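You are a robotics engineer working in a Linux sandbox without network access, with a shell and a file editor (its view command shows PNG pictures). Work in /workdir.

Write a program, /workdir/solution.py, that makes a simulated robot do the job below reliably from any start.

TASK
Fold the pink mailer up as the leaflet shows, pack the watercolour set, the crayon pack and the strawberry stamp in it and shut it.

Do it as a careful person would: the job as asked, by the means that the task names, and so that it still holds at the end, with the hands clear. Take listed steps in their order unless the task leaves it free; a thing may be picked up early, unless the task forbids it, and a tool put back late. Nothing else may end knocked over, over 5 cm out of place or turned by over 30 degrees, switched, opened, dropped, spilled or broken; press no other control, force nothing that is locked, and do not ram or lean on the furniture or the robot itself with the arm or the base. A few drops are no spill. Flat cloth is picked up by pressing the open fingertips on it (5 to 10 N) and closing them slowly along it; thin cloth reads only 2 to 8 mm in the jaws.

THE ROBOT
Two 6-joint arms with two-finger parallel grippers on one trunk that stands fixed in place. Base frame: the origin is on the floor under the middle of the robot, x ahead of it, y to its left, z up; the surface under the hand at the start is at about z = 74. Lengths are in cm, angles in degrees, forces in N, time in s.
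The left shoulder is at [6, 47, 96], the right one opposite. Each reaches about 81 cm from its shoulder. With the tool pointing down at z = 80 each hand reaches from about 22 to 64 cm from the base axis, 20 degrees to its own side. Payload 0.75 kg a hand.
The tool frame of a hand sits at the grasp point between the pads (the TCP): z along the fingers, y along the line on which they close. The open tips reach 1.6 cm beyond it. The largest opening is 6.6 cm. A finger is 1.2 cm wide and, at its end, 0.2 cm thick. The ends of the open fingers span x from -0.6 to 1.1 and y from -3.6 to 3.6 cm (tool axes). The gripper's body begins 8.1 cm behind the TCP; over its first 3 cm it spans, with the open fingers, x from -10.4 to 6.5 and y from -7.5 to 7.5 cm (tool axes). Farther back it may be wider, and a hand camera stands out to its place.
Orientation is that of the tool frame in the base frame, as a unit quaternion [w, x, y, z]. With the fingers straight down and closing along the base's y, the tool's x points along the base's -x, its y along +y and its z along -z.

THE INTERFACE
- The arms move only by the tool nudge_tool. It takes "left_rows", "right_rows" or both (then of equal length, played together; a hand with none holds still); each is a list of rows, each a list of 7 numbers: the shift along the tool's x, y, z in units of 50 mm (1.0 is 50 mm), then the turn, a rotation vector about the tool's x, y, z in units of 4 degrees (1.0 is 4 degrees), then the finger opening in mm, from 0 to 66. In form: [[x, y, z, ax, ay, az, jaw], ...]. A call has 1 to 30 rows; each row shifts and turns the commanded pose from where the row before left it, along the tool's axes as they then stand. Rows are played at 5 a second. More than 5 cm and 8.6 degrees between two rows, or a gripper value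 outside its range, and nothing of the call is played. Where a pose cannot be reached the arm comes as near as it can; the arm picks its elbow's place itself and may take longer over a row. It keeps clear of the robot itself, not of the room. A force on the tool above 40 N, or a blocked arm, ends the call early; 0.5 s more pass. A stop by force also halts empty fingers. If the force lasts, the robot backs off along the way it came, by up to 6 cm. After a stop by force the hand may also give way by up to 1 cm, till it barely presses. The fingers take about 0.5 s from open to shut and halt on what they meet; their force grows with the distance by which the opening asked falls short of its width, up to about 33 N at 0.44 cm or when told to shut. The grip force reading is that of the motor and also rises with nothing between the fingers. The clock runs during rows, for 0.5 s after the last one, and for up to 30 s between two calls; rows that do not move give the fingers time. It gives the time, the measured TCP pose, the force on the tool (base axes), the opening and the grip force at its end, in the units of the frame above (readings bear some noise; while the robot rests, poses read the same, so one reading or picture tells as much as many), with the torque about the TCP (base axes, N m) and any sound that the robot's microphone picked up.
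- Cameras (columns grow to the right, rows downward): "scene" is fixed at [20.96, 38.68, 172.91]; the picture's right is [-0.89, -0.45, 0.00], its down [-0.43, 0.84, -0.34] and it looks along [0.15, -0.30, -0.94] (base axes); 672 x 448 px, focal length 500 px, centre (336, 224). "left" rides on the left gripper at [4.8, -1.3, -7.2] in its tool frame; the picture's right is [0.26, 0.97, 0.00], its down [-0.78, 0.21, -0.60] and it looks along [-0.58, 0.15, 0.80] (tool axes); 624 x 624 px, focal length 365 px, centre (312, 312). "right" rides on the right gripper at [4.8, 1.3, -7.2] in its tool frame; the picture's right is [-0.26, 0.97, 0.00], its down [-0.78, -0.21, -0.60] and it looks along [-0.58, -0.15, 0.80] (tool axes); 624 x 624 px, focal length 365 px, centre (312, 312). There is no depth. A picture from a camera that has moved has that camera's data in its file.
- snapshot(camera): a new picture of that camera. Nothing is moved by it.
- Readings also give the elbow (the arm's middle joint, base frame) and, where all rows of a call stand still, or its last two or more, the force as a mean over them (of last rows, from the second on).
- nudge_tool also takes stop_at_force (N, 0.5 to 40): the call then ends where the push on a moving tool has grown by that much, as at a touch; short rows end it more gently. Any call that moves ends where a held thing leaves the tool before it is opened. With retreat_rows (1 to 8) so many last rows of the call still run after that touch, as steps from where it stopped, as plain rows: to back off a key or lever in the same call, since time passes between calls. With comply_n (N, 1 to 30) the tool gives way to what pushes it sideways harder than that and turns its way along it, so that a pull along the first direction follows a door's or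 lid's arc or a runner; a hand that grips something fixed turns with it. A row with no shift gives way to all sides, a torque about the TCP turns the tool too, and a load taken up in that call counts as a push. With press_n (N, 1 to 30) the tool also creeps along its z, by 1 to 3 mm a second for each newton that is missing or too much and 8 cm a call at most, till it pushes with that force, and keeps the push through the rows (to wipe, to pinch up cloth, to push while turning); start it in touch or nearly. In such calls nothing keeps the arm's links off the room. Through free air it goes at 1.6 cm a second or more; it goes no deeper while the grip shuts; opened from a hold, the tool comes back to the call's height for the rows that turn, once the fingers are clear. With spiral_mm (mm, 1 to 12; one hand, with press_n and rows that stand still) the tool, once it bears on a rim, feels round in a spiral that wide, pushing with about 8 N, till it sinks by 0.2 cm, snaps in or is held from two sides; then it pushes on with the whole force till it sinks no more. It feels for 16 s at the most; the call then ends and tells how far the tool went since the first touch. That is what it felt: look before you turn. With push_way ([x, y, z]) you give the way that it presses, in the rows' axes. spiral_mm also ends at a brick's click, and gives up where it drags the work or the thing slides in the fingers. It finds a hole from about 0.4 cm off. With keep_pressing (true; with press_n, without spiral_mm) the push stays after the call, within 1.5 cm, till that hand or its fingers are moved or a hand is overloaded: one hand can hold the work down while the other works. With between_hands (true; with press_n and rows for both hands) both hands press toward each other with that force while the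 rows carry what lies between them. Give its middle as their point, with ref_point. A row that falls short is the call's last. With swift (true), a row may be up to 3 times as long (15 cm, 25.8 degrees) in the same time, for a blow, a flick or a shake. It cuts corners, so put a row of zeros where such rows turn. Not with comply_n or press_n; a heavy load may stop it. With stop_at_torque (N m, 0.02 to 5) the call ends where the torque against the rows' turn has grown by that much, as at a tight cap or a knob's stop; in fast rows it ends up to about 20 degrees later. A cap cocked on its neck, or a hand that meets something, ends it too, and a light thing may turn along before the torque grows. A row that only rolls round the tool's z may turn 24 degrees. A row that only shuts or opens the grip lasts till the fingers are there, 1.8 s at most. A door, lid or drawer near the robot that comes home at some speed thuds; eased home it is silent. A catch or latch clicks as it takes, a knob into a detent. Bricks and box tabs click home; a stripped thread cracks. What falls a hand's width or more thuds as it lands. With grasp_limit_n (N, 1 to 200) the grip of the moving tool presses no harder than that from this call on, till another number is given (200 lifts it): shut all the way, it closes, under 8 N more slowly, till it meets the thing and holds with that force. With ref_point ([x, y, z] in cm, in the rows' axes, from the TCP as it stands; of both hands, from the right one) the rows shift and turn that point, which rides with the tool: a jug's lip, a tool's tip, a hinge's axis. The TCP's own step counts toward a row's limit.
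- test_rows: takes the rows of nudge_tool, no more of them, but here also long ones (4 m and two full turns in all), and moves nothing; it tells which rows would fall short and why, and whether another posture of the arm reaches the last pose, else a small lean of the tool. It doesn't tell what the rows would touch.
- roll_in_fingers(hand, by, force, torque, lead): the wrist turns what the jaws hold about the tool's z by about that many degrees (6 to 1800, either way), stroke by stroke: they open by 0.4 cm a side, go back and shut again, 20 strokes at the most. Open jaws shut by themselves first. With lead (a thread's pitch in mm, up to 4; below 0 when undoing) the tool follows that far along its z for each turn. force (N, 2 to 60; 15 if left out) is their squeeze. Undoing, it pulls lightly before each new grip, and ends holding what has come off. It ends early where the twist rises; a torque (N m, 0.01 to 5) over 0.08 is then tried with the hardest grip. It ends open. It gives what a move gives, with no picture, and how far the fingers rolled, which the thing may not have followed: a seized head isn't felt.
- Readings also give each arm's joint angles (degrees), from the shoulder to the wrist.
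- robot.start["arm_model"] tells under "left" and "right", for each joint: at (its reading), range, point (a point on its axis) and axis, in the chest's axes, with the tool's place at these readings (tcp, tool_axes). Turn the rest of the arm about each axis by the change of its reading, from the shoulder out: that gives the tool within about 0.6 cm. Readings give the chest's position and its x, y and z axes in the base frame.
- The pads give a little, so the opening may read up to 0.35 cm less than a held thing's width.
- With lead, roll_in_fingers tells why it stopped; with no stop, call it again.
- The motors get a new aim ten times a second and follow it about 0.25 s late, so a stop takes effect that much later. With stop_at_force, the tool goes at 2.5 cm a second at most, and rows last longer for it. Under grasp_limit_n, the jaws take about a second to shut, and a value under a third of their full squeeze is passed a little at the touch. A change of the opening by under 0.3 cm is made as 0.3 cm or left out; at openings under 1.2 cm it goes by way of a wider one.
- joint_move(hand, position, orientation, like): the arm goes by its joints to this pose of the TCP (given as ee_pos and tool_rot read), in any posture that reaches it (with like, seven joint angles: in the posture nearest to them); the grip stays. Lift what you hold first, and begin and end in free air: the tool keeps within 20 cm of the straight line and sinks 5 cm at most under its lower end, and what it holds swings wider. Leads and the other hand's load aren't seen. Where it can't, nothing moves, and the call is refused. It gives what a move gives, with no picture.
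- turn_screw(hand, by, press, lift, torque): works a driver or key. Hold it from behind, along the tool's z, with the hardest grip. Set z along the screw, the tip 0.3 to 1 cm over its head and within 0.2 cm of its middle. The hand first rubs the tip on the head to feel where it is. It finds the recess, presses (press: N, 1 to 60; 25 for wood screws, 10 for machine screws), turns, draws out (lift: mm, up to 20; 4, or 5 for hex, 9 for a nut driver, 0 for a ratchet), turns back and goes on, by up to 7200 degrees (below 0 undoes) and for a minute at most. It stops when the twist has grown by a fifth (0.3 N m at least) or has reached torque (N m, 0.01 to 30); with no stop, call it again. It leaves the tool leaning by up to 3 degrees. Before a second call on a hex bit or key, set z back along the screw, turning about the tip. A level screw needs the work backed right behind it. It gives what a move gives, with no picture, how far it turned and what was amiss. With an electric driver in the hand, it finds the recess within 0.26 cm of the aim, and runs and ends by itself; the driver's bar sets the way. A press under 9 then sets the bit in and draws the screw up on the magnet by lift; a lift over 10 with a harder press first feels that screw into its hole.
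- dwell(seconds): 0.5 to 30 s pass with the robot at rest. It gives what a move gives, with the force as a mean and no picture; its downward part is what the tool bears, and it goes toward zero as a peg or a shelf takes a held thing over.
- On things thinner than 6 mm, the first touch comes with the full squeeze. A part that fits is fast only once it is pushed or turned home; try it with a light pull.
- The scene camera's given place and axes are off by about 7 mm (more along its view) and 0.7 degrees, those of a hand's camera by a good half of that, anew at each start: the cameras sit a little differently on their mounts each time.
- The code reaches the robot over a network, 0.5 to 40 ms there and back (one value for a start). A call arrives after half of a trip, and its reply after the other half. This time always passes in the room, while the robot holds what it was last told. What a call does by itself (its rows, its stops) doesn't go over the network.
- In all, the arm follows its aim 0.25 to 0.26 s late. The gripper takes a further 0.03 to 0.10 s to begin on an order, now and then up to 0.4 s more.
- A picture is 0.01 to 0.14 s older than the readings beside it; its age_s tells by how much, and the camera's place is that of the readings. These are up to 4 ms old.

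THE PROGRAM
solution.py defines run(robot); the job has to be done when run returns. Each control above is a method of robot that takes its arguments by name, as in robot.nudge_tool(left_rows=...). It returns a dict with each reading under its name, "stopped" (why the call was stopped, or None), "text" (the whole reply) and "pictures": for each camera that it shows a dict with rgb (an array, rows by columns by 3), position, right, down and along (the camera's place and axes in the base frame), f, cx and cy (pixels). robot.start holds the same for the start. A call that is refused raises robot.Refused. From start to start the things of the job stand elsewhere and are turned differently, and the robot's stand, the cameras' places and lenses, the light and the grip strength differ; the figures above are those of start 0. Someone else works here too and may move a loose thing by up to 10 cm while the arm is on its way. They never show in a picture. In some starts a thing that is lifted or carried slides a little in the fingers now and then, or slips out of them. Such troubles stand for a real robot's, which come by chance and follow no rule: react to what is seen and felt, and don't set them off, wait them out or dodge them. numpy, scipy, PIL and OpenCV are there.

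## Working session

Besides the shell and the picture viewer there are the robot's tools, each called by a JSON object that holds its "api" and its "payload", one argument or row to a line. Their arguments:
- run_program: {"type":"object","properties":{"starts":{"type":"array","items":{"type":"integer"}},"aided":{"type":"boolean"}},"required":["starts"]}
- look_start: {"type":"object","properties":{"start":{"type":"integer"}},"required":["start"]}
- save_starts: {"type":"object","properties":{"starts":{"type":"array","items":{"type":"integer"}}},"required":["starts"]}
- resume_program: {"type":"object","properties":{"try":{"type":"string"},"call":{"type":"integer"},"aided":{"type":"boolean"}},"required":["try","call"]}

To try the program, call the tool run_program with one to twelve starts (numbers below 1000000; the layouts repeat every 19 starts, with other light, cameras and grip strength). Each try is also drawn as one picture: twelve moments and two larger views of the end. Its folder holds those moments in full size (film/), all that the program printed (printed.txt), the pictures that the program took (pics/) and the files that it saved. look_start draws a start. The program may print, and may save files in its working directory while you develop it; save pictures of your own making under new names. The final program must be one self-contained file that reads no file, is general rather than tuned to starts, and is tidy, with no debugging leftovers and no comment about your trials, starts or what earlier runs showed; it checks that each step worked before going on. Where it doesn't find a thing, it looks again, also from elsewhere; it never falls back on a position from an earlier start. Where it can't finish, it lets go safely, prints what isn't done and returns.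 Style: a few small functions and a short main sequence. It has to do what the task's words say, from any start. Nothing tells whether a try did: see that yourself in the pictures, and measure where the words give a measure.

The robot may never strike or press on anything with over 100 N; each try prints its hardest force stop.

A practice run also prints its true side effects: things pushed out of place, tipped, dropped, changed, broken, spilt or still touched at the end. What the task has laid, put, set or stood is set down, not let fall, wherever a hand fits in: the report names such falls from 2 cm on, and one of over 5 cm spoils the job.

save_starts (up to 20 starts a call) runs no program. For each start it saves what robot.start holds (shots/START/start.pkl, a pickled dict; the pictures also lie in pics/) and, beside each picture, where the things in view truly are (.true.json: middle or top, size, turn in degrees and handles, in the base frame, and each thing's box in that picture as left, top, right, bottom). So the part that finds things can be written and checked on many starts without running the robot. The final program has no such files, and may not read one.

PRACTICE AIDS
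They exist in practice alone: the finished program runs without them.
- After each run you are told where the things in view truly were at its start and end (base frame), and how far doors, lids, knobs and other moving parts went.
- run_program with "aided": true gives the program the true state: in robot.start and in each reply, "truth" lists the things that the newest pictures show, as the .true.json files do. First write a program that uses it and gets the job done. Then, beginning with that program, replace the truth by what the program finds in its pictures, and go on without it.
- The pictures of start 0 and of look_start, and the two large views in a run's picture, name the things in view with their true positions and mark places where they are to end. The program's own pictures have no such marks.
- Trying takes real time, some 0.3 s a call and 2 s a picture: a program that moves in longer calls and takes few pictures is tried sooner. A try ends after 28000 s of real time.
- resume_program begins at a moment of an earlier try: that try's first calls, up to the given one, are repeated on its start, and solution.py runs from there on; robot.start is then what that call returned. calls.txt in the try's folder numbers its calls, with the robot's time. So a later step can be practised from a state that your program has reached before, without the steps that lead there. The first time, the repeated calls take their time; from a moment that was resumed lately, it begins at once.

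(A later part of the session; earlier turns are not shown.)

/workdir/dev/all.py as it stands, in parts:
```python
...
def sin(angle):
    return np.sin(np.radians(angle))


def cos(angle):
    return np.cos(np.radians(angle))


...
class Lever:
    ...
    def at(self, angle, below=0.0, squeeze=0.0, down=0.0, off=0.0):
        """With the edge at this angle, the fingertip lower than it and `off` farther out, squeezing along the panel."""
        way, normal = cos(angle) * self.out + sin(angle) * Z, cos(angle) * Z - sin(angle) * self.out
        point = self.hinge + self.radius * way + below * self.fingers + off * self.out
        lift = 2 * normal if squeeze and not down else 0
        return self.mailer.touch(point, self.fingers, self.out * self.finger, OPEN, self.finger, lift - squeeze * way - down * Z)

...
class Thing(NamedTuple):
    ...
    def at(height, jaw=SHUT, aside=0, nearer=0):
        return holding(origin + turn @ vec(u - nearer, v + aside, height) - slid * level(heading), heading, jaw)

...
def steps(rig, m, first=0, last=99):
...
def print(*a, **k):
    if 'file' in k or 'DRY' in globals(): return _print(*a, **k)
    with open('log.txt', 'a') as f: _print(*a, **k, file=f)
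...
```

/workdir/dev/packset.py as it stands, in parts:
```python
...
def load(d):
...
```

View /workdir/runs/090_start33/film.png

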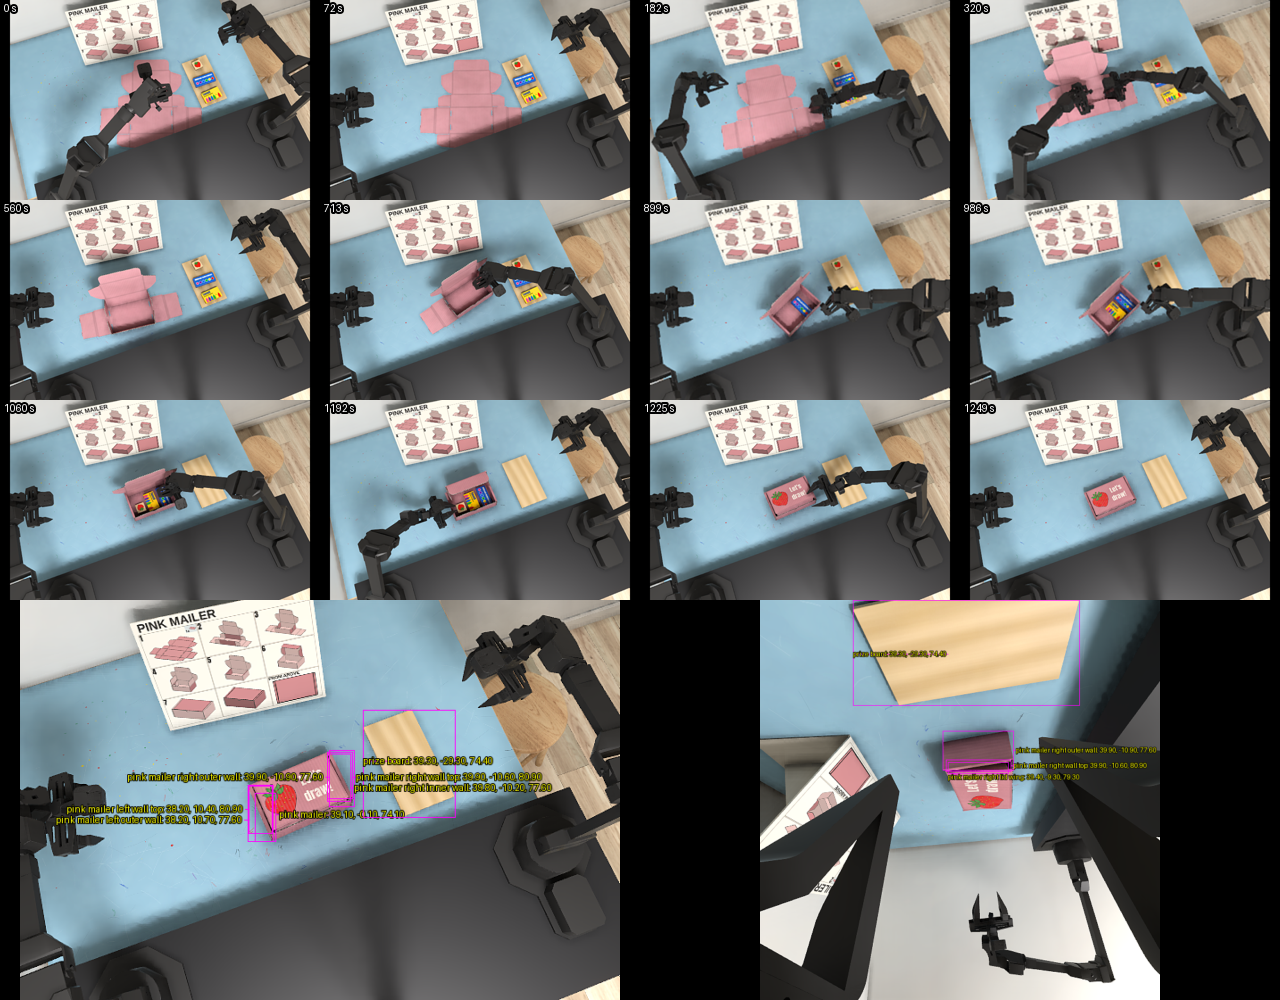

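```bash
cd /workdir && cat > dev/itemtrue.py <<'EOF'
import sys, re, glob, pickle, numpy as np
def rot(a): a=np.radians(a); return np.array([[np.cos(a),-np.sin(a)],[np.sin(a),np.cos(a)]])
for d in sorted(sum([glob.glob(f'runs/{t}_start*') for t in sys.argv[1:]], [])):
    L=open(d+'/log.txt').read().split('\n')
    pk=[i for i,l in enumerate(L) if l.startswith('packed')]
    pr=[l for l in L if l.startswith('[pressed]')]
    if not pk or not pr: continue
    i=pk[-1]
    looks=[]
    with open(d+'/looks.pkl','rb') as f:
        while True:
            try: x=pickle.load(f); looks.append((x[4],x[1],x[3]))
            except EOFError: break
    n=int(re.search(r'#(\d+)', next(l for l in L[i:] if l.startswith('[look]')))[1])
    _,mine,true=next(x for x in looks if x[0]==n)
    out=[]
    for l in L[i+1:i+4]:
        m=re.match(r'\s+(\w+) \w+ \[(.*)\] (\S+) (\S+)',l)
        if not m: continue
        p=np.array(m[2].split(),float)[:2]; b=np.array([mine['x'],mine['y']])+rot(mine['yaw'])@p
        q=rot(-true['yaw'])@(b-[true['x'],true['y']]); out.append(f"{m[1][:5]} {q.round(1)} {float(m[3])+mine['yaw']-true['yaw']:.0f}")
    print(d[5:], pr[0].split('yaw=')[1][2:], '|', *out)
EOF
python3 dev/itemtrue.py 086 090; grep -A12 '== 19' runs/090_start26/log.txt | cut -c1-140; grep -A14 '== 19' runs/090_start32/log.txt | cut -c1-140;  grep -A40 '== 19' runs/090_start24/log.txt | cut -c1-140
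```

```text
086_start1 lid=91 tuck=89 Lw=94 Rw=95 | water [0.1 1.8] -1 crayo [ 0.2 -4.7] 1 straw [-1.6  6. ] -91
086_start12 lid=91 tuck=89 Lw=89 Rw=95 | water [0.2 1.7] 0 crayo [ 0.2 -4.6] 1 straw [-1.7  6.5] -88
086_start15 lid=91 tuck=89 Lw=94 Rw=95 | water [-0.3  2.1] 0 crayo [ 0.1 -4.7] 1 straw [-1.9  6.5] 0
086_start17 lid=91 tuck=89 Lw=94 Rw=96 | water [-0.   1.7] -1 crayo [-0.4 -4.7] -0 straw [-1.7  6.6] -1
086_start6 lid=91 tuck=89 Lw=95 Rw=95 | water [-0.2  1.8] 0 crayo [-0.3 -4.8] 0 straw [-1.9  6.2] 1
090_start19 lid=82 tuck=96 Lw=93 Rw=99 | water [ 0.1 -6.2] 1 crayo [0.3 0. ] 1 straw [-1.7  6.4] -89
090_start21 lid=84 tuck=95 Lw=93 Rw=98 | water [-0.1 -6.2] 4 crayo [-0.1 -0. ] 1 straw [-1.6  5.8] -88
090_start22 lid=82 tuck=97 Lw=94 Rw=96 | water [-0.5 -6.6] 2 crayo [-0.4 -0.2] -0 straw [-1.6  6.1] 87
090_start24 lid=83 tuck=67 Lw=93 Rw=106 | water [ 0.5 -6.6] 5 crayo [-0.1 -0.5] -0 straw [-1.7  6.1] -90
090_start26 lid=83 tuck=96 Lw=94 Rw=104 | water [-0.7 -6.7] 1 crayo [-0.3 -0.2] 1 straw [-1.5  5.9] 88
090_start28 lid=84 tuck=95 Lw=94 Rw=97 | water [-0.1 -6.3] 2 crayo [-0.   0.2] 1 straw [-1.7  6.3] -1
090_start29 lid=83 tuck=96 Lw=96 Rw=105 | water [-0.2 -7. ] -0 crayo [ 0.  -0.2] 1 straw [-1.5  5.9] -3
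090_start32 lid=91 tuck=89 Lw=94 Rw=95 | water [ 0.1 -6.5] -0 crayo [ 0.  -0.1] -0 straw [-1.7  6.1] -90
090_start33 lid=82 tuck=96 Lw=95 Rw=101 | water [-0.5 -6.9] 2 crayo [-0.4 -0.3] 2 straw [-1.7  5.9] 91
== 19 close_lid from call 448
[wrapped] #455 x=38.5 y=-0.2 yaw=2 lid=15 tuck=115 Lw=94 Rw=97
  (2.5) r miss [-0.2  0.2  0.3] 0deg F [12.  5.  3.] w 3.77
[over] #457 x=38.8 y=-0.1 yaw=2 lid=47 tuck=115 Lw=94 Rw=97
  (22.8) r miss [-0.2  0.3  0.1] 1deg F [6. 5. 1.] w 3.62
[in] #459 x=39.1 y=-0.3 yaw=3 lid=71 tuck=110 Lw=94 Rw=97
  () r miss [-0.3  0.1 -0.2] 1deg F [4. 4. 7.] w 3.67
[taken] #461 x=39.1 y=-0.3 yaw=3 lid=76 tuck=100 Lw=94 Rw=97
  () r miss [ 0.2 -0.1 -0. ] 1deg F [-2. -1. -6.] w 6.59
[pressed] #464 x=39.1 y=-0.3 yaw=3 lid=83 tuck=96 Lw=94 Rw=104
  () r miss [0.6 0.1 0.8] 3deg F [ 2.  2. 20.] w 6.6
[look] #470 t=1259 x=39.4 y=-0.4 yaw=3 lid=85 tuck=90 Lw=91 Rw=92(!104) e=0.96
END
== 19 close_lid from call 434
[wrapped] #441 x=38.3 y=0.3 yaw=4 lid=14 tuck=117 Lw=94 Rw=95
  (1.6) r miss [-0.   0.1  0.5] 1deg F [10.  5.  3.] w 3.8
[over] #443 x=38.3 y=0.3 yaw=4 lid=44 tuck=122 Lw=94 Rw=95
  (3.8) r miss [-0.1  0.1  0.2] 1deg F [6. 5. 0.] w 3.65
[in] #445 x=38.6 y=0.1 yaw=5 lid=71 tuck=119 Lw=94 Rw=95
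  () r miss [-0.1 -0.2 -0.3] 1deg F [4. 4. 6.] w 3.68
[taken] #447 x=38.6 y=-0.1 yaw=4 lid=76 tuck=100 Lw=94 Rw=95
  () r miss [ 0.4 -0.2 -0.1] 1deg F [-2. -1. -4.] w 6.35
[pressed] #450 x=38.6 y=-0.1 yaw=4 lid=91 tuck=89 Lw=94 Rw=95
  () r miss [ 0.1 -0.4 -0.5] 2deg F [ 1.  1. 14.] w 6.61
[look] #456 t=1230 x=38.5 y=-0.5 yaw=4 lid=88 tuck=90 Lw=93 Rw=86(!95) e=0.91
END
== 19 close_lid from call 434
[wrapped] #441 x=38.7 y=0.4 yaw=3 lid=8 tuck=115 Lw=93 Rw=98
  (1.9) r miss [0.  0.1 0.6] 1deg F [13.  4.  4.] w 3.84
[over] #443 x=39.3 y=0.4 yaw=5 lid=49 tuck=115 Lw=93 Rw=97
  (3.4) r miss [-0.3  0.3  0.2] 1deg F [6. 4. 1.] w 3.34
[in] #445 x=40.0 y=0.5 yaw=6 lid=61 tuck=102 Lw=93 Rw=97
  () r miss [0.5 0.4 1.5] 2deg F [ 2. -3. 23.] w 3.84
[taken] #447 x=40.0 y=0.4 yaw=7 lid=78 tuck=67 Lw=93 Rw=97
  () r miss [ 0.1  0.2 -0.2] 1deg F [-3. -2. -5.] w 6.6
[pressed] #450 x=40.0 y=0.4 yaw=7 lid=83 tuck=67 Lw=93 Rw=106
  () r miss [0.6 0.2 0.7] 3deg F [ 2.  1. 19.] w 6.6
[look] #456 t=1227 x=39.6 y=0.1 yaw=6 lid=56 tuck=62(!67) Lw=91 Rw=95 e=0.96
MOVED [41.2  4.1 12. ] [39  0  0]
[look] #463 t=1241 x=41.4 y=4.1 yaw=10 lid=73 tuck=61(!67) Lw=91 Rw=95 e=0.99
MOVED [43.3  8.5 12. ] [39  0  0]
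[look] #471 t=1258 x=42.9 y=8.3 yaw=12 lid=55 tuck=61 Lw=90 Rw=95 e=0.96
MOVED [45.1 13.3 12. ] [39  0  0]
[look] #479 t=1275 x=44.4 y=12.8 yaw=15 lid=55 tuck=62 Lw=87(!93) Rw=95 e=0.97
STOP stopped in row 7 (left hand): the force on the tool passed its limit at 40 N (the readings [-2.4  0.9  1.8] [ 3.4 -0.3  1.4]
  aligned left [ 0.1 -0.   0. ] 1290.7 None
  aligned right [0. 0. 0.] 1291.5 None
Starting over: stopped in row 7 (left hand): the force on the tool passed its limit at 40 N (the readings are from after the stop); the comm
   at ['fold:1389', 'bring:836', 'carry:800', 'grip_wall:791', 'take_hold:752', 'move:283', '_play2:1507'] 486
[trouble] #487 x=46.6 y=11.3 yaw=16 lid=82 tuck=66 Lw=88 Rw=97
MOVED [46.8 10.8 15. ] [44.4 12.8 15. ]
[look] #492 t=1298 x=46.5 y=10.9(!11.4) yaw=16 lid=55 tuck=62 Lw=83(!89) Rw=95 e=0.97
STOP stopped in row 7 (left hand): the force on the tool passed its limit at 47 N (the readings [ 4.  -1.1  2.7] [ 2.7 -0.3  0.2]
  aligned left [-0. -0.  0.] 1306.5 None
  aligned right [0. 0. 0.] 1307.2 None
Starting over: stopped in row 7 (left hand): the force on the tool passed its limit at 47 N (the readings are from after the stop); the comm
   at ['fold:1389', 'bring:836', 'carry:800', 'grip_wall:791', 'take_hold:752', 'move:283', '_play2:1507'] 497
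[trouble] #498 x=47.8 y=10.6 yaw=16 lid=82 tuck=66 Lw=89 Rw=99
[look] #503 t=1314 x=47.2 y=10.4 yaw=17 lid=55 tuck=61 Lw=80(!89) Rw=95 e=0.96
STOP stopped in row 7 (left hand): the force on the tool passed its limit at 46 N (the readings [-1.8  4.2  1. ] [3.1 0.  1.9]
  aligned left [ 0.1 -0.   0. ] 1322.6 None
  aligned right [0. 0. 0.] 1323.4 None
Starting over: stopped in row 7 (left hand): the force on the tool passed its limit at 46 N (the readings are from after the stop); the comm
   at ['fold:1389', 'bring:836', 'carry:800', 'grip_wall:791', 'take_hold:752', 'move:283', '_play2:1507'] 508
[trouble] #509 x=48.4 y=10.1 yaw=18 lid=82 tuck=66 Lw=89 Rw=99
[look] #514 t=1331 x=47.6 y=9.9 yaw=19 lid=55 tuck=61 Lw=80(!89) Rw=95 e=0.98
FAILED Trouble("close lid with the right hand doesn't work") ['steps:1553', 'fold:1387'] 514
```

```bash
cd /workdir && ls runs/090_start26/pics | tail -12; cat runs/090_start26/pics/$(ls runs/090_start26/pics | grep json | tail -1) | head -c 600
```

```text
502_scene.json
502_scene.png
504_scene.json
504_scene.png
507_scene.json
507_scene.png
511_scene.json
511_scene.png
512_left.json
512_left.png
513_right.json
513_right.png
{"position": [40.07, -47.91, 106.76], "right": [-0.9831, 0.151, 0.1028], "down": [0.1647, 0.4879, 0.8573], "along": [0.0794, 0.8597, -0.5045], "f": 364.7, "cx": 312.0, "cy": 312.0, "age_s": 0.016}
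```

```bash
cd /workdir && ls runs/090_start24/pics | grep png | awk -F_ '$1>=470 && $1<=510' | tr '\n' ' '; echo; sed -n '440,452p' runs/090_start24/calls.txt | cut -c1-160; grep -n -B1 -A6 '== 13' runs/090_start23/log.txt | cut -c1-160 | head -30; grep -A45 '== 9' runs/090_start27/log.txt | cut -c1-170;  grep -A14 '== 10' runs/090_start35/log.txt | cut -c1-170
```

```text
478_scene.png 479_right.png 486_scene.png 488_scene.png 490_scene.png 492_scene.png 495_scene.png 499_scene.png 500_left.png 501_right.png 507_scene.png 508_left.png 
440 1194.3 s nudge_tool
441 1194.4 s snapshot
442 1198.3 s nudge_tool
443 1198.3 s snapshot
444 1201.3 s nudge_tool
445 1201.3 s snapshot
446 1203.9 s nudge_tool
447 1204.0 s snapshot
448 1206.2 s nudge_tool
449 1214.8 s dwell
450 1214.8 s snapshot
451 1219.2 s nudge_tool
452 1225.9 s nudge_tool
56-[look] #297 t=850 x=41.7 y=0.4(!0.9) yaw=15 lid=8 e=0.99
57:== 13 watercolour set from call 297
58-[look] #301 t=855 x=32.3 y=-0.2 yaw=25 lid=7 e=0.97
59-find watercolour set [ 38.7 -34.7  76.5] 0 0.78
60-inspect [ 38.04 -34.54  76.5 ] 0 0.51
61-inspect [ 38.04 -34.54  76.5 ] 0 0.19
62-Starting over: the watercolour set isn't where it seemed to be
63-   at ['pack:1268', 'pick:1201'] 313
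== 9 roll_side from call 214
[low] #224 x=35.8 y=11.6 yaw=-5 front=91 back=88 lid=5 Lfe=90 Lbe=84 Rfe=90 Rbe=90 Ro=90 Rt=65 Ri=88
  () r miss [0.6 0.1 0.3] 1deg F [ -9. -21.   7.] w 3.78
[squeezed] #226 x=35.9 y=11.9 yaw=-6 front=91 back=88 lid=5 Lfe=96 Lbe=89 Rfe=90 Rbe=90 Ro=90 Rt=64 Ri=116
  () r miss [ 0.3  0.1 -0.3] 0deg F [ 9. 19. -0.] w 0.86
[seated] #228 x=35.9 y=11.9 yaw=-6 front=91 back=88 lid=5 Lfe=96 Lbe=88 Rfe=90 Rbe=90 Ro=90 Rt=65 Ri=115
  () r miss [ 0.3  0.  -0.4] 0deg F [-3. -2. 21.] w 0.9
[squeezed] #231 x=35.9 y=12.0 yaw=-6 front=91 back=88 lid=5 Lfe=97 Lbe=90 Rfe=90 Rbe=90 Ro=90 Rt=61 Ri=119
  () r miss [ 0.3  0.1 -0.2] 0deg F [ 2.  4. -3.] w 0.83
[seated] #233 x=35.9 y=11.9 yaw=-6 front=91 back=88 lid=5 Lfe=96 Lbe=88 Rfe=90 Rbe=90 Ro=90 Rt=61 Ri=118
  () r miss [ 0.1  0.  -0.6] 0deg F [ 0.  2. 18.] w 0.9
[squeezed] #236 x=35.9 y=11.9 yaw=-6 front=91 back=88 lid=5 Lfe=97 Lbe=90 Rfe=90 Rbe=90 Ro=90 Rt=59 Ri=120
  () r miss [ 0.4  0.1 -0.4] 0deg F [  8.  15. -11.] w 0.83
[seated] #238 x=35.9 y=11.8 yaw=-6 front=91 back=89 lid=5 Lfe=95 Lbe=87 Rfe=90 Rbe=90 Ro=90 Rt=61 Ri=119
  () r miss [ 0.3  0.1 -0.5] 0deg F [-2. -3. 29.] w 0.9
[look] #244 t=692 x=35.3(!35.9) y=12.1 yaw=-6 front=94 back=88 lid=6 Lfe=86(!95) Lbe=88 Rfe=85 Rbe=82 Ro=52 Rt=40 Ri=67 e=0.96
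[low] #249 x=35.9 y=11.9 yaw=-6 front=91 back=89 lid=5 Lfe=96 Lbe=88 Rfe=90 Rbe=90 Ro=90 Rt=49 Ri=104
  () r miss [0.1 0.2 0.2] 0deg F [-10. -20.   5.] w 3.71
[squeezed] #251 x=35.9 y=12.0 yaw=-6 front=91 back=89 lid=5 Lfe=98 Lbe=90 Rfe=90 Rbe=90 Ro=90 Rt=58 Ri=122
  () r miss [-0.   0.1 -0.2] 0deg F [11. 22. -1.] w 0.83
[seated] #253 x=35.9 y=11.9 yaw=-6 front=91 back=89 lid=5 Lfe=96 Lbe=88 Rfe=90 Rbe=90 Ro=90 Rt=61 Ri=119
  () r miss [-0.2 -0.  -0.5] 0deg F [ 8. 17. 24.] w 0.9
[squeezed] #256 x=35.9 y=12.0 yaw=-6 front=91 back=89 lid=5 Lfe=98 Lbe=90 Rfe=90 Rbe=90 Ro=90 Rt=58 Ri=121
  () r miss [ 0.1  0.  -0.3] 0deg F [ 1.  2. -9.] w 0.83
[seated] #258 x=35.9 y=11.9 yaw=-6 front=91 back=89 lid=5 Lfe=96 Lbe=88 Rfe=90 Rbe=90 Ro=90 Rt=63 Ri=117
  () r miss [-0.  -0.1 -0.5] 0deg F [ 2.  4. 16.] w 0.9
[squeezed] #261 x=36.0 y=12.1 yaw=-6 front=91 back=89 lid=5 Lfe=99 Lbe=91 Rfe=90 Rbe=90 Ro=90 Rt=58 Ri=121
  () r miss [ 0.2  0.1 -0.2] 0deg F [ 7. 14. -4.] w 0.83
[seated] #263 x=35.9 y=11.9 yaw=-6 front=91 back=90 lid=5 Lfe=96 Lbe=88 Rfe=90 Rbe=90 Ro=90 Rt=61 Ri=118
  () r miss [-0.1 -0.1 -0.5] 0deg F [ 8. 17. 30.] w 0.94
[look] #269 t=739 x=35.3(!35.9) y=12.1 yaw=-6 front=94 back=89 Lfe=91(!96) Lbe=90 Rfe=85 Rbe=82 Ro=50 Rt=42 Ri=66 e=0.99
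[low] #274 x=35.9 y=11.9 yaw=-7 front=91 back=90 lid=5 Lfe=97 Lbe=88 Rfe=90 Rbe=90 Ro=90 Rt=49 Ri=105
  () r miss [ 0.1  0.1 -0. ] 0deg F [-10. -19.   3.] w 3.78
[squeezed] #276 x=35.8 y=12.0 yaw=-7 front=91 back=90 lid=5 Lfe=99 Lbe=90 Rfe=90 Rbe=90 Ro=90 Rt=58 Ri=122
  () r miss [-0.2  0.  -0.6] 0deg F [11. 23. -3.] w 0.83
[seated] #278 x=35.8 y=11.8 yaw=-7 front=91 back=91 lid=5 Lfe=96 Lbe=87 Rfe=90 Rbe=90 Ro=90 Rt=60 Ri=119
  () r miss [-0.3 -0.1 -0.5] 0deg F [ 4. 11. 26.] w 0.9
[squeezed] #281 x=35.9 y=11.9 yaw=-6 front=91 back=91 lid=5 Lfe=98 Lbe=89 Rfe=90 Rbe=90 Ro=90 Rt=58 Ri=121
  () r miss [ 0.2 -0.1 -0.6] 0deg F [ 11.  19. -10.] w 0.83
[seated] #283 x=35.9 y=11.9 yaw=-7 front=91 back=91 lid=5 Lfe=97 Lbe=88 Rfe=90 Rbe=90 Ro=90 Rt=60 Ri=119
  () r miss [ 0.1 -0.1  0.2] 0deg F [ 4. 10. 23.] w 0.83
[squeezed] #286 x=35.9 y=12.0 yaw=-7 front=91 back=91 lid=5 Lfe=98 Lbe=89 Rfe=90 Rbe=90 Ro=90 Rt=58 Ri=121
  () r miss [ 0.2 -0.  -0.3] 0deg F [ 9. 16. -2.] w 0.83
[seated] #288 x=35.8 y=11.8 yaw=-7 front=91 back=91 lid=5 Lfe=96 Lbe=87 Rfe=90 Rbe=90 Ro=90 Rt=61 Ri=118
  () r miss [-0.  -0.2 -0.5] 0deg F [ 6. 14. 32.] w 0.86
[look] #294 t=786 x=35.2(!35.8) y=12.0 yaw=-6 front=94 back=89 lid=7 Lfe=92 Lbe=92 Rfe=85 Rbe=81 Ro=86 Rt=43 Ri=65(!77) e=0.99
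== 10 kink_flap from call 246
[look] #255 t=724 x=41.4(!40.9) y=0.9 yaw=16 Lfe=88 Lbe=88 e=0.90
[look] #264 t=752 x=41.6(!41.1) y=0.6 yaw=15 Lfe=88 Lbe=88 Li=18 e=0.91
== 11 lift_flap from call 264
STOP stopped in row 9 (left hand): the force on the tool passed its limit at 40 N (the readings [ 6.5 -6.4 -1.4] [-0.3 -1.7  0.1]
  aligned left [-0.   0.1 -0. ] 760.9 None
  aligned right [-0.1  0.1  0. ] 761.6 None
Starting over: stopped in row 9 (left hand): the force on the tool passed its limit at 40 N (the readings are from after the stop); the commanded pose is now the measured
   at ['fold:1391', 'lift_flap:997', 'push_ears:970', 'move:283', '_play2:1507'] 269
[trouble] #270 x=42.0 y=-0.4 yaw=18 lid=5 Lfe=86 Lbe=89 Li=15
[look] #275 t=770 x=42.4 y=-0.8 yaw=17 Lfe=88 Lbe=93(!83) Lo=-1 Li=20(!15) e=0.90
STOP stopped in row 10 (left hand): the force on the tool passed its limit at 40 N (the reading [ 2.3 -1.5  2.2] [-0.2 -0.2  2.1]
  aligned left [0. 0. 0.] 789.7 None
  aligned right [ 0.  -0.   0.1] 790.4 None
Starting over: stopped in row 10 (left hand): the force on the tool passed its limit at 40 N (the readings are from after the stop); the commanded pose is now the measure
```

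```bash
cd /workdir && python3 - <<'EOF'
import cv2, numpy as np, glob
ims=[]
for n in (486,488,490,492,495):
    im=cv2.imread(f'runs/090_start24/pics/{n}_scene.png'); ims.append(cv2.resize(im[150:340,300:560],None,fx=2,fy=2,interpolation=cv2.INTER_CUBIC))
ims.append(cv2.resize(cv2.imread('runs/090_start24/pics/501_right.png')[100:404,100:516],(520,380)))
cv2.imwrite('/tmp/a.png',np.vstack([np.hstack(ims[:3]),np.hstack(ims[3:])]))
print([p[-13:] for p in sorted(glob.glob('runs/090_start23/pics/*.png')) if 340<int(p.split('/')[-1][:3])<375])
EOF
sed -n 56,75p runs/090_start23/log.txt | cut -c1-100; grep -E '^(inspect|find)' runs/090_start23/log.txt | tail -9
```

```text
['342_scene.png', '/343_left.png', '346_scene.png', '349_right.png', '352_right.png', '355_right.png', '356_scene.png', '360_scene.png', '/361_left.png', '362_right.png', '363_scene.png', '366_right.png', '369_right.png', '372_right.png', '373_scene.png']
[look] #297 t=850 x=41.7 y=0.4(!0.9) yaw=15 lid=8 e=0.99
== 13 watercolour set from call 297
[look] #301 t=855 x=32.3 y=-0.2 yaw=25 lid=7 e=0.97
find watercolour set [ 38.7 -34.7  76.5] 0 0.78
inspect [ 38.04 -34.54  76.5 ] 0 0.51
inspect [ 38.04 -34.54  76.5 ] 0 0.19
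Starting over: the watercolour set isn't where it seemed to be
   at ['pack:1268', 'pick:1201'] 313
[trouble] #314 x=32.2 y=0.1 yaw=25 lid=6
[look] #320 t=881 x=32.3 y=-0.2 yaw=24 lid=8 e=0.99
find watercolour set [ 38.7 -34.7  76.5] 0 0.76
inspect [ 38.04 -34.54  76.5 ] 0 0.52
inspect [ 38.04 -34.54  76.5 ] 0 0.21
Starting over: the watercolour set isn't where it seemed to be
   at ['pack:1268', 'pick:1201'] 330
[trouble] #331 x=32.2 y=0.1 yaw=25 lid=6
[look] #337 t=898 x=32.3 y=-0.2 yaw=24 lid=8 e=0.99
find watercolour set [ 38.7 -34.7  76.5] 0 0.75
inspect [ 38.04 -34.54  76.5 ] 0 0.52
inspect [ 38.04 -34.54  76.5 ] 0 0.21
find watercolour set [ 38.7 -34.7  76.5] 0 0.77
inspect [ 38.04 -34.54  76.5 ] 0 0.51
inspect [ 38.04 -34.54  76.5 ] 0 0.21
find watercolour set [ 38.7 -35.   76.5] 0 0.76
inspect [ 38.04 -34.5   76.5 ] 0 0.51
inspect [ 38.04 -34.5   76.5 ] 0 0.21
find watercolour set [ 38.7 -35.   76.5] 0 0.78
inspect [ 38.04 -34.5   76.5 ] 0 0.53
inspect [ 38.04 -34.5   76.5 ] 0 0.22
```

View /tmp/a.png

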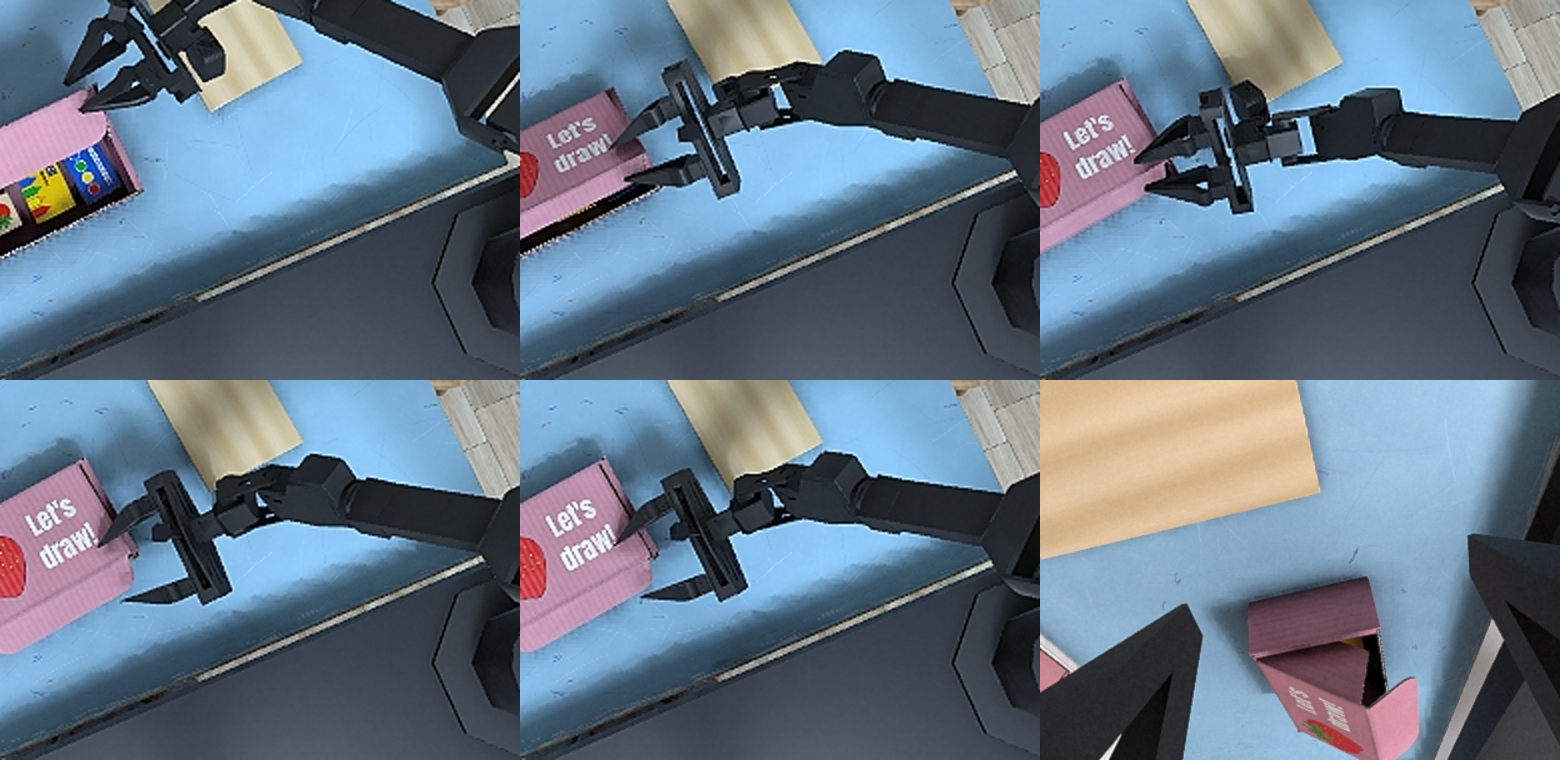

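```bash
cd /workdir && for d in runs/086_start* runs/090_start*; do echo "${d#runs/} $(awk '/^== 9/{f=1} /^== 10/{f=0} f' $d/log.txt | grep -m1 -A1 '^\[low\]' | tr '\n' ' ' | sed 's/lid=.*Rbe=[0-9]* //; s/\[low\] #[0-9]* //; s/  */ /g') | $(awk '/^== 9/{f=1} /^== 10/{f=0} f' $d/log.txt | grep -m1 '^\[squeezed\]' | grep -oE 'Rt=.*') | sq $(awk '/^== 9/{f=1} /^== 10/{f=0} f' $d/log.txt | grep -c '^\[squeezed\]') | look $(awk '/^== 9/{print l; exit} /^\[look/{l=$0}' $d/log.txt | grep -oE ' x=.*yaw=[^ ]*|Ro=.*')" | tr '\n' ' ' | cut -c1-230; echo; done
```

```text
086_start1 x=34.9 y=11.9 yaw=-5 front=86 back=87 Ro=89 Rt=98 Ri=54 () r miss [-0. 0.3 0.4] 1deg F [ -9. -19. 5.] w 3.92  | Rt=70 Ri=110 | sq 1 | look  x=35.2 y=12.0 yaw=-5 Ro=35 Ri=25(!19) e=1.00 

086_start12 x=36.1 y=11.9 yaw=-5 front=85 back=89 Ro=90 Rt=95 Ri=58 () r miss [0.2 0.1 0.3] 0deg F [-12. -22. 4.] w 3.67  | Rt=71 Ri=109 | sq 1 | look  x=35.7 y=11.7 yaw=-5 Ro=42 Ri=13 e=0.99 

086_start13 x=35.3 y=12.1 yaw=-4 front=86 back=88 Ro=89 Rt=98 Ri=56 () r miss [-0. 0.1 0.3] 1deg F [-10. -19. 4.] w 3.64  | Rt=72 Ri=108 | sq 1 | look  x=35.4 y=11.6(!12.2) yaw=-4 Ro=36 Ri=24(!18) e=0.99 

086_start14 x=35.4 y=11.8 yaw=-6 front=82 back=88 Ro=89 Rt=63 Ri=92 () r miss [0.1 0.2 0.2] 1deg F [-11. -20. 4.] w 3.76  | Rt=62 Ri=118 | sq 3 | look  x=35.6 y=11.9 yaw=-6 Ro=41 Ri=16 e=0.98 

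086_start15 x=35.2 y=11.6 yaw=-5 front=86 back=87 Ro=89 Rt=98 Ri=53 () r miss [0.1 0.1 0.3] 1deg F [-10. -17. 3.] w 3.79  | Rt=70 Ri=110 | sq 1 | look  x=35.3 y=11.7 yaw=-4 Ro=43 Ri=11 e=0.99 

086_start16 x=34.6 y=12.1 yaw=-4 front=85 back=87 Ro=89 Rt=95 Ri=57 () r miss [-0.1 0.1 0.2] 1deg F [-10. -21. 3.] w 3.77  | Rt=70 Ri=110 | sq 1 | look  x=35.2(!34.5) y=11.8 yaw=-4 Ro=40 Ri=16 e=0.99 

086_start17 x=34.9 y=11.8 yaw=-5 front=85 back=86 Ro=90 Rt=93 Ri=59 () r miss [0.1 0.3 0.3] 1deg F [ -9. -17. 3.] w 3.8  | Rt=71 Ri=109 | sq 1 | look  x=35.2 y=11.6 yaw=-5 Ro=35 Ri=24(!18) e=0.99 

086_start2 x=35.3 y=11.8 yaw=-4 front=84 back=88 Ro=90 Rt=86 Ri=66 () r miss [0.1 0.3 0.3] 1deg F [ -9. -17. 4.] w 3.93  | Rt=69 Ri=111 | sq 3 | look  x=35.5 y=11.7 yaw=-4 Ro=42 Ri=11 e=1.00 

086_start3 x=35.2 y=12.3 yaw=-5 front=84 back=88 Ro=90 Rt=69 Ri=86 () r miss [-0.2 0.1 0.1] 1deg F [ -9. -20. 4.] w 3.93  | Rt=68 Ri=112 | sq 1 | look  x=35.3 y=11.8(!12.3) yaw=-5 Ro=37 Ri=22 e=0.99 

086_start4  |  | sq 0 | look  x=35.7 y=11.6 yaw=-5 Ro=36 Ri=21 e=0.99 

086_start5 x=35.5 y=12.0 yaw=-5 front=86 back=88 Ro=89 Rt=98 Ri=53 () r miss [0.2 0.3 0.3] 1deg F [-13. -21. 6.] w 3.83  | Rt=71 Ri=109 | sq 1 | look  x=35.2 y=11.6 yaw=-5 Ro=41 Ri=18 e=0.98 

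086_start6 x=35.6 y=11.8 yaw=-5 front=86 back=88 Ro=89 Rt=98 Ri=54 () r miss [0.4 0.2 0.4] 0deg F [-10. -19. 6.] w 3.67  | Rt=71 Ri=109 | sq 1 | look  x=35.4 y=11.6 yaw=-4 Ro=38 Ri=20 e=1.00 

090_start19 x=35.2 y=11.7 yaw=-6 front=90 back=89 Ro=89 Rt=98 Ri=56 () r miss [0.1 0. 0.2] 0deg F [-11. -22. 6.] w 3.63  | Rt=74 Ri=106 | sq 1 | look  x=35.2 y=11.7 yaw=-5 Ro=39 Ri=22 e=0.97 

090_start21 x=35.2 y=11.7 yaw=-6 front=90 back=87 Ro=90 Rt=98 Ri=53 () r miss [-0.1 0.3 0.4] 1deg F [ -9. -18. 4.] w 3.63  | Rt=70 Ri=110 | sq 1 | look  x=35.5 y=11.6 yaw=-5 Ro=41 Ri=12 e=1.00 

090_start22 x=35.4 y=12.5 yaw=-5 front=86 back=87 Ro=90 Rt=98 Ri=53 () r miss [0.1 0.3 0.1] 1deg F [-10. -20. 3.] w 3.9  | Rt=71 Ri=109 | sq 1 | look  x=35.5 y=12.2 yaw=-5 Ro=41 Ri=13 e=0.97 

090_start23 x=34.9 y=12.1 yaw=-5 front=85 back=89 Ro=90 Rt=92 Ri=61 () r miss [0. 0.2 0.3] 1deg F [ -8. -17. 4.] w 3.65  | Rt=70 Ri=110 | sq 1 | look  x=35.4(!34.8) y=11.8 yaw=-5 Ro=35 Ri=22 e=0.99 

090_start24 x=36.2 y=11.8 yaw=-5 front=87 back=87 Ro=90 Rt=99 Ri=53 () r miss [0.4 0. 0.3] 1deg F [-12. -23. 5.] w 3.65  | Rt=71 Ri=109 | sq 1 | look  x=36.0 y=11.6 yaw=-5 Ro=40 Ri=13 e=0.99 

090_start26 x=35.0 y=12.0 yaw=-6 front=84 back=85 Ro=90 Rt=88 Ri=64 () r miss [0. 0.3 0. ] 0deg F [-11. -22. 4.] w 3.93  | Rt=70 Ri=110 | sq 2 | look  x=35.3 y=11.9 yaw=-6 Ro=41 Ri=14 e=0.99 

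090_start27 x=35.8 y=11.6 yaw=-5 front=91 back=88 Ro=90 Rt=65 Ri=88 () r miss [0.6 0.1 0.3] 1deg F [ -9. -21. 7.] w 3.78  | Rt=64 Ri=116 | sq 12 | look  x=35.3(!35.8) y=11.9 yaw=-5 Ro=37 Ri=23 e=1.00 

090_start28 x=35.6 y=11.5 yaw=-6 front=88 back=87 Ro=90 Rt=99 Ri=53 () r miss [0.1 0.1 0.4] 0deg F [ -9. -20. 5.] w 3.63  | Rt=70 Ri=110 | sq 1 | look  x=35.7 y=11.9 yaw=-5 Ro=39 Ri=16 e=0.99 

090_start29 x=35.2 y=12.0 yaw=-6 front=86 back=87 Ro=90 Rt=97 Ri=54 () r miss [0.3 0.2 0.6] 1deg F [-12. -21. 8.] w 3.67  | Rt=71 Ri=109 | sq 1 | look  x=35.3 y=12.1 yaw=-5 Ro=38 Ri=21 e=1.00 

090_start32 x=35.2 y=12.0 yaw=-5 front=91 back=89 Ro=89 Rt=98 Ri=54 () r miss [ 0.3 -0. 0.3] 0deg F [-10. -22. 6.] w 3.71  | Rt=71 Ri=109 | sq 1 | look  x=35.3 y=11.7 yaw=-5 Ro=41 Ri=18 e=1.00 

090_start33 x=34.9 y=11.7 yaw=-6 front=85 back=87 Ro=89 Rt=95 Ri=58 () r miss [0.1 0.1 0.4] 1deg F [-10. -22. 7.] w 3.66  | Rt=70 Ri=110 | sq 1 | look  x=34.9 y=12.0 yaw=-6 Ro=41 Ri=16(!21) e=1.00 

090_start35 x=35.2 y=12.0 yaw=-4 front=90 back=88 Ro=90 Rt=99 Ri=52 () r miss [0.1 0. 0.4] 1deg F [-12. -22. 5.] w 3.75  | Rt=71 Ri=109 | sq 1 | look  x=35.7(!35.2) y=11.8 yaw=-5 Ro=40 Ri=14 e=0.98 
```

```bash
cd /workdir && for d in runs/086_start* runs/090_start*; do echo "${d#runs/} $(awk '/^== 12/{f=1} /^== 13/{f=0} f' $d/log.txt | grep -m1 -A1 '^\[low\]' | tr '\n' ' ' | sed 's/lid=.*Lbe=[0-9]* //; s/\[low\] #[0-9]* //; s/  */ /g') | $(awk '/^== 12/{f=1} /^== 13/{f=0} f' $d/log.txt | grep -m1 '^\[squeezed\]' | grep -oE 'Lt=.*') | sq $(awk '/^== 12/{f=1} /^== 13/{f=0} f' $d/log.txt | grep -c '^\[squeezed\]')" | tr '\n' ' ' | cut -c1-200; echo; done | grep -v 'sq 0'; for d in runs/086_start* runs/090_start*; do grep -q '^\[wrapped' $d/log.txt && echo "${d#runs/} $(grep -m3 -E '^\[(wrapped|over|in)\]' $d/log.txt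 | sed -E 's/\[[a-z]*\] #[0-9]* //; s/y=[^ ]* //; s/ Lw=[0-9]*//' | tr '\n' '|')"; done
```

```text
086_start1 x=41.2 y=0.5 yaw=15 Lo=89 Lt=98 Li=56 () l miss [ 0. -0.2 0.5] 1deg F [-9. 11. 3.] w 3.81  | Lt=70 Li=110 | sq 1 

086_start12 x=41.9 y=1.2 yaw=16 Lo=89 Lt=98 Li=54 () l miss [-0.1 -0.2 0.2] 0deg F [-11. 12. 4.] w 3.78  | Lt=71 Li=109 | sq 1 

086_start13 x=41.2 y=1.0 yaw=16 Lo=89 Lt=98 Li=55 () l miss [ 0.1 -0.4 0.3] 1deg F [-10. 12. 4.] w 3.89  | Lt=73 Li=107 | sq 1 


086_start15 x=41.4 y=0.5 yaw=15 Lw=-3 Lo=89 Lt=98 Li=56 () l miss [-0. -0.1 0. ] 0deg F [-7. 10. 7.] w 3.63  | Lt=72 Li=108 | sq 1 

086_start16 x=41.3 y=1.1 yaw=16 Lo=90 Lt=100 Li=52 () l miss [ 0.2 -0.2 0.4] 1deg F [-10. 13. 6.] w 3.77  | Lt=70 Li=110 | sq 1 

086_start17 x=41.3 y=0.5 yaw=15 Lo=89 Lt=98 Li=55 () l miss [ 0.1 -0.2 0.2] 0deg F [-12. 13. 6.] w 3.67  | Lt=72 Li=109 | sq 1 


086_start3 x=42.0 y=1.0 yaw=16 Lo=90 Lt=99 Li=53 () l miss [ 0.3 -0.1 0.4] 1deg F [-8. 13. 7.] w 3.67  | Lt=71 Li=109 | sq 1 


086_start5 x=42.1 y=0.8 yaw=16 Lo=90 Lt=99 Li=52 () l miss [ 0.2 -0.2 0.1] 0deg F [-8. 13. 6.] w 3.8  | Lt=73 Li=108 | sq 1 

086_start6 x=42.0 y=0.2 yaw=15 Lo=90 Lt=99 Li=53 () l miss [ 0.2 -0.3 0.2] 0deg F [-8. 8. 6.] w 3.78  | Lt=71 Li=109 | sq 1 

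090_start19 x=41.1 y=0.4 yaw=16 Lo=89 Lt=98 Li=55 () l miss [ 0.1 -0.1 0.3] 1deg F [-8. 12. 8.] w 3.66  | Lt=71 Li=109 | sq 1 

090_start21 x=41.2 y=0.4 yaw=15 Lw=-3 Lo=90 Lt=99 Li=52 () l miss [ 0.2 -0.1 0.3] 1deg F [-8. 11. 4.] w 3.82  | Lt=71 Li=110 | sq 1 

090_start22 x=41.5 y=1.1 yaw=16 Lw=-3 Lo=89 Lt=98 Li=56 () l miss [ 0.2 -0.2 0. ] 1deg F [-8. 11. 4.] w 3.62  | Lt=71 Li=110 | sq 1 

090_start23 x=41.6 y=0.9 yaw=16 Lo=90 Lt=99 Li=52 () l miss [ 0. -0.2 0.1] 1deg F [-10. 12. 4.] w 3.91  | Lt=71 Li=109 | sq 1 

090_start24 x=42.3 y=0.0 yaw=16 Lfe=90 Lbe=90 Lo=90 Lt=99 Li=54 () l miss [-0. -0.1 0.1] 1deg F [-9. 12. 5.] w 3.65  | Lt=72 Li=108 | sq 1 

090_start26 x=41.4 y=0.2 yaw=15 Lo=89 Lt=98 Li=53 () l miss [ 0.3 -0.1 0.4] 1deg F [-10. 12. 6.] w 3.78  | Lt=71 Li=109 | sq 1 


090_start28 x=41.6 y=0.3 yaw=15 Lo=89 Lt=98 Li=55 () l miss [ 0.1 -0.2 0.2] 1deg F [-10. 11. 4.] w 3.84  | Lt=70 Li=110 | sq 1 

090_start29 x=41.9 y=-0.1 yaw=15 Lw=17 Lo=89 Lt=98 Li=53 () l miss [ 0.1 -0.4 0.2] 1deg F [-8. 12. 5.] w 3.92  | Lt=71 Li=109 | sq 1 

090_start32 x=41.6 y=0.9 yaw=16 Lo=89 Lt=98 Li=55 () l miss [ 0.3 -0.3 0.2] 1deg F [-11. 12. 5.] w 3.68  | Lt=71 Li=109 | sq 1 

090_start33 x=41.7 y=0.2 yaw=15 Lo=89 Lt=98 Li=53 () l miss [ 0.2 -0.2 0.3] 1deg F [-7. 10. 6.] w 3.82  | Lt=70 Li=110 | sq 1 


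086_start1 x=38.2 yaw=3 lid=14 tuck=119 Rw=95|x=38.2 yaw=3 lid=45 tuck=119 Rw=95|x=38.4 yaw=3 lid=70 tuck=117 Rw=95|
086_start12 x=39.1 yaw=2 lid=13 tuck=114 Rw=95|x=38.9 yaw=1 lid=41 tuck=124 Rw=95|x=39.2 yaw=4 lid=69 tuck=118 Rw=95|
086_start15 x=38.2 yaw=2 lid=16 tuck=113 Rw=96|x=38.3 yaw=2 lid=43 tuck=118 Rw=95|x=38.6 yaw=3 lid=69 tuck=116 Rw=95|
086_start17 x=38.3 yaw=2 lid=15 tuck=115 Rw=96|x=38.6 yaw=3 lid=46 tuck=114 Rw=96|x=39.0 yaw=4 lid=71 tuck=109 Rw=96|
086_start6 x=38.8 yaw=3 lid=15 tuck=113 Rw=95|x=38.6 yaw=3 lid=42 tuck=122 Rw=95|x=38.9 yaw=4 lid=69 tuck=119 Rw=95|
090_start19 x=38.2 yaw=3 lid=12 tuck=115 Rw=97|x=38.9 yaw=4 lid=46 tuck=115 Rw=97|x=39.1 yaw=4 lid=70 tuck=115 Rw=97|
090_start21 x=37.9 yaw=3 lid=14 tuck=115 Rw=96|x=37.9 yaw=3 lid=45 tuck=120 Rw=95|x=38.1 yaw=3 lid=69 tuck=117 Rw=95|
090_start22 x=39.1 yaw=2 lid=16 tuck=113 Rw=96|x=39.2 yaw=2 lid=45 tuck=116 Rw=95|x=39.6 yaw=3 lid=70 tuck=111 Rw=95|
090_start24 x=38.7 yaw=3 lid=8 tuck=115 Rw=98|x=39.3 yaw=5 lid=49 tuck=115 Rw=97|x=40.0 yaw=6 lid=61 tuck=102 Rw=97|
090_start26 x=38.5 yaw=2 lid=15 tuck=115 Rw=97|x=38.8 yaw=2 lid=47 tuck=115 Rw=97|x=39.1 yaw=3 lid=71 tuck=110 Rw=97|
090_start28 x=38.4 yaw=2 lid=14 tuck=115 Rw=95|x=38.4 yaw=2 lid=45 tuck=118 Rw=95|x=38.6 yaw=2 lid=70 tuck=114 Rw=95|
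090_start29 x=38.5 yaw=1 lid=-5 tuck=113 Rw=98|x=38.6 yaw=2 lid=46 tuck=115 Rw=98|x=39.0 yaw=3 lid=69 tuck=111 Rw=98|
090_start32 x=38.3 yaw=4 lid=14 tuck=117 Rw=95|x=38.3 yaw=4 lid=44 tuck=122 Rw=95|x=38.6 yaw=5 lid=71 tuck=119 Rw=95|
090_start33 x=38.6 yaw=3 lid=21 tuck=112 Rw=96|x=38.8 yaw=4 lid=49 tuck=109 Rw=96|x=39.1 yaw=4 lid=71 tuck=104 Rw=96|
```

```bash
cd /workdir && python3 - <<'EOF'
import cv2, numpy as np, glob, re
rows=[]
for d in ('090_start27','090_start28'):
    L=open(f'runs/{d}/log.txt').read()
    L=L[L.index('== 9'):]
    n=int(re.search(r'\[low\] #(\d+)',L)[1])
    calls=open(f'runs/{d}/calls.txt').read().split('\n')
    print(d,n,[p.split('/')[-1] for p in sorted(glob.glob(f'runs/{d}/pics/*.png'))][:0])
    ps=sorted(glob.glob(f'runs/{d}/pics/*.png'))
    import json
    off=[p for p in ps if abs(int(p.split('/')[-1][:3])-n-25)<22]
    print([p.split('/')[-1] for p in off])
EOF
sed -n '212,230p' runs/090_start27/calls.txt | tr '\n' ';'; grep -B12 '== 9' runs/090_start27/log.txt | cut -c1-200
```

```text
090_start27 224 []
['231_scene.png', '232_left.png', '233_right.png', '245_scene.png', '246_right.png', '254_scene.png', '255_right.png', '265_right.png', '268_right.png', '270_right.png']
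090_start28 234 []
['239_scene.png', '240_left.png', '241_right.png', '253_scene.png', '254_right.png', '262_scene.png', '263_right.png', '273_right.png', '275_right.png', '278_right.png']
212 623.9 s nudge_tool;213 623.9 s snapshot;214 624.0 s snapshot;215 630.0 s nudge_tool;216 632.5 s nudge_tool;217 634.2 s nudge_tool;218 637.2 s nudge_tool;219 641.0 s nudge_tool;220 643.0 s nudge_tool;221 646.0 s nudge_tool;222 651.5 s nudge_tool;223 655.6 s nudge_tool;224 655.6 s snapshot;225 662.6 s nudge_tool;226 662.6 s snapshot;227 665.2 s nudge_tool;228 665.3 s snapshot;229 666.9 s nudge_tool;230 669.0 s nudge_tool;== 4 swing_back_wall from call 126
[look] #145 t=400 x=40.6 y=12.2 yaw=-2 front=93 back=79 Lfe=-27 Rfe=-28 e=0.97
== 5 turn_ears from call 145
[look] #164 t=466 x=40.5(!41.0) y=12.2 yaw=-2 front=82 back=69 Lfe=84 Lbe=84 Rfe=-27 e=0.97
== 6 turn_ears from call 164
[look] #183 t=533 x=40.3(!40.9) y=12.1 yaw=-2 front=76 back=69 Lfe=84 Lbe=84 Rfe=84 Rbe=84 e=0.99
== 7 kink_flap from call 183
  (slid) l miss [-0.4 -0.1 -0. ] 1deg F [11. -1.  7.] w 1.19 r miss [-0.2 -0.4 -0.1] 1deg F [10.  7.  4.] w 1.22
[look] #193 t=560 x=35.3(!35.8) y=11.5 yaw=-5 front=75 back=71 Lfe=85 Lbe=84 Rfe=85 Rbe=82 e=0.97
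[look] #205 t=596 x=35.2(!35.8) y=11.8 yaw=-5 front=76 back=69 Lfe=85 Lbe=84 Rfe=85 Rbe=82 Ri=22 e=0.99
== 8 lift_flap from call 205
[look] #214 t=624 x=35.3(!35.8) y=11.9 yaw=-5 front=76 back=69 Lfe=85 Lbe=86(!81) Rfe=85 Rbe=82 Ro=37 Ri=23 e=1.00
== 9 roll_side from call 214
```

```bash
cd /workdir && python3 - <<'EOF'
import cv2, numpy as np
r=lambda d,n: cv2.imread(f'runs/{d}/pics/{n}.png')
def sc(d,n): return cv2.resize(r(d,n)[160:330,190:400],(624,505),interpolation=cv2.INTER_CUBIC)
cv2.imwrite('/tmp/a.png',np.vstack([np.hstack([r('090_start27','265_right'),r('090_start27','270_right')]),np.hstack([r('090_start28','273_right'),r('090_start28','278_right')])]))
EOF
cat > dev/e43.py <<'EOF'
VERBOSE=True
def run(robot):
    rig, m = at(robot, '090_start27', 214)
    steps(rig, m, 9, 10)
EOF
```

```text
(no output)
```

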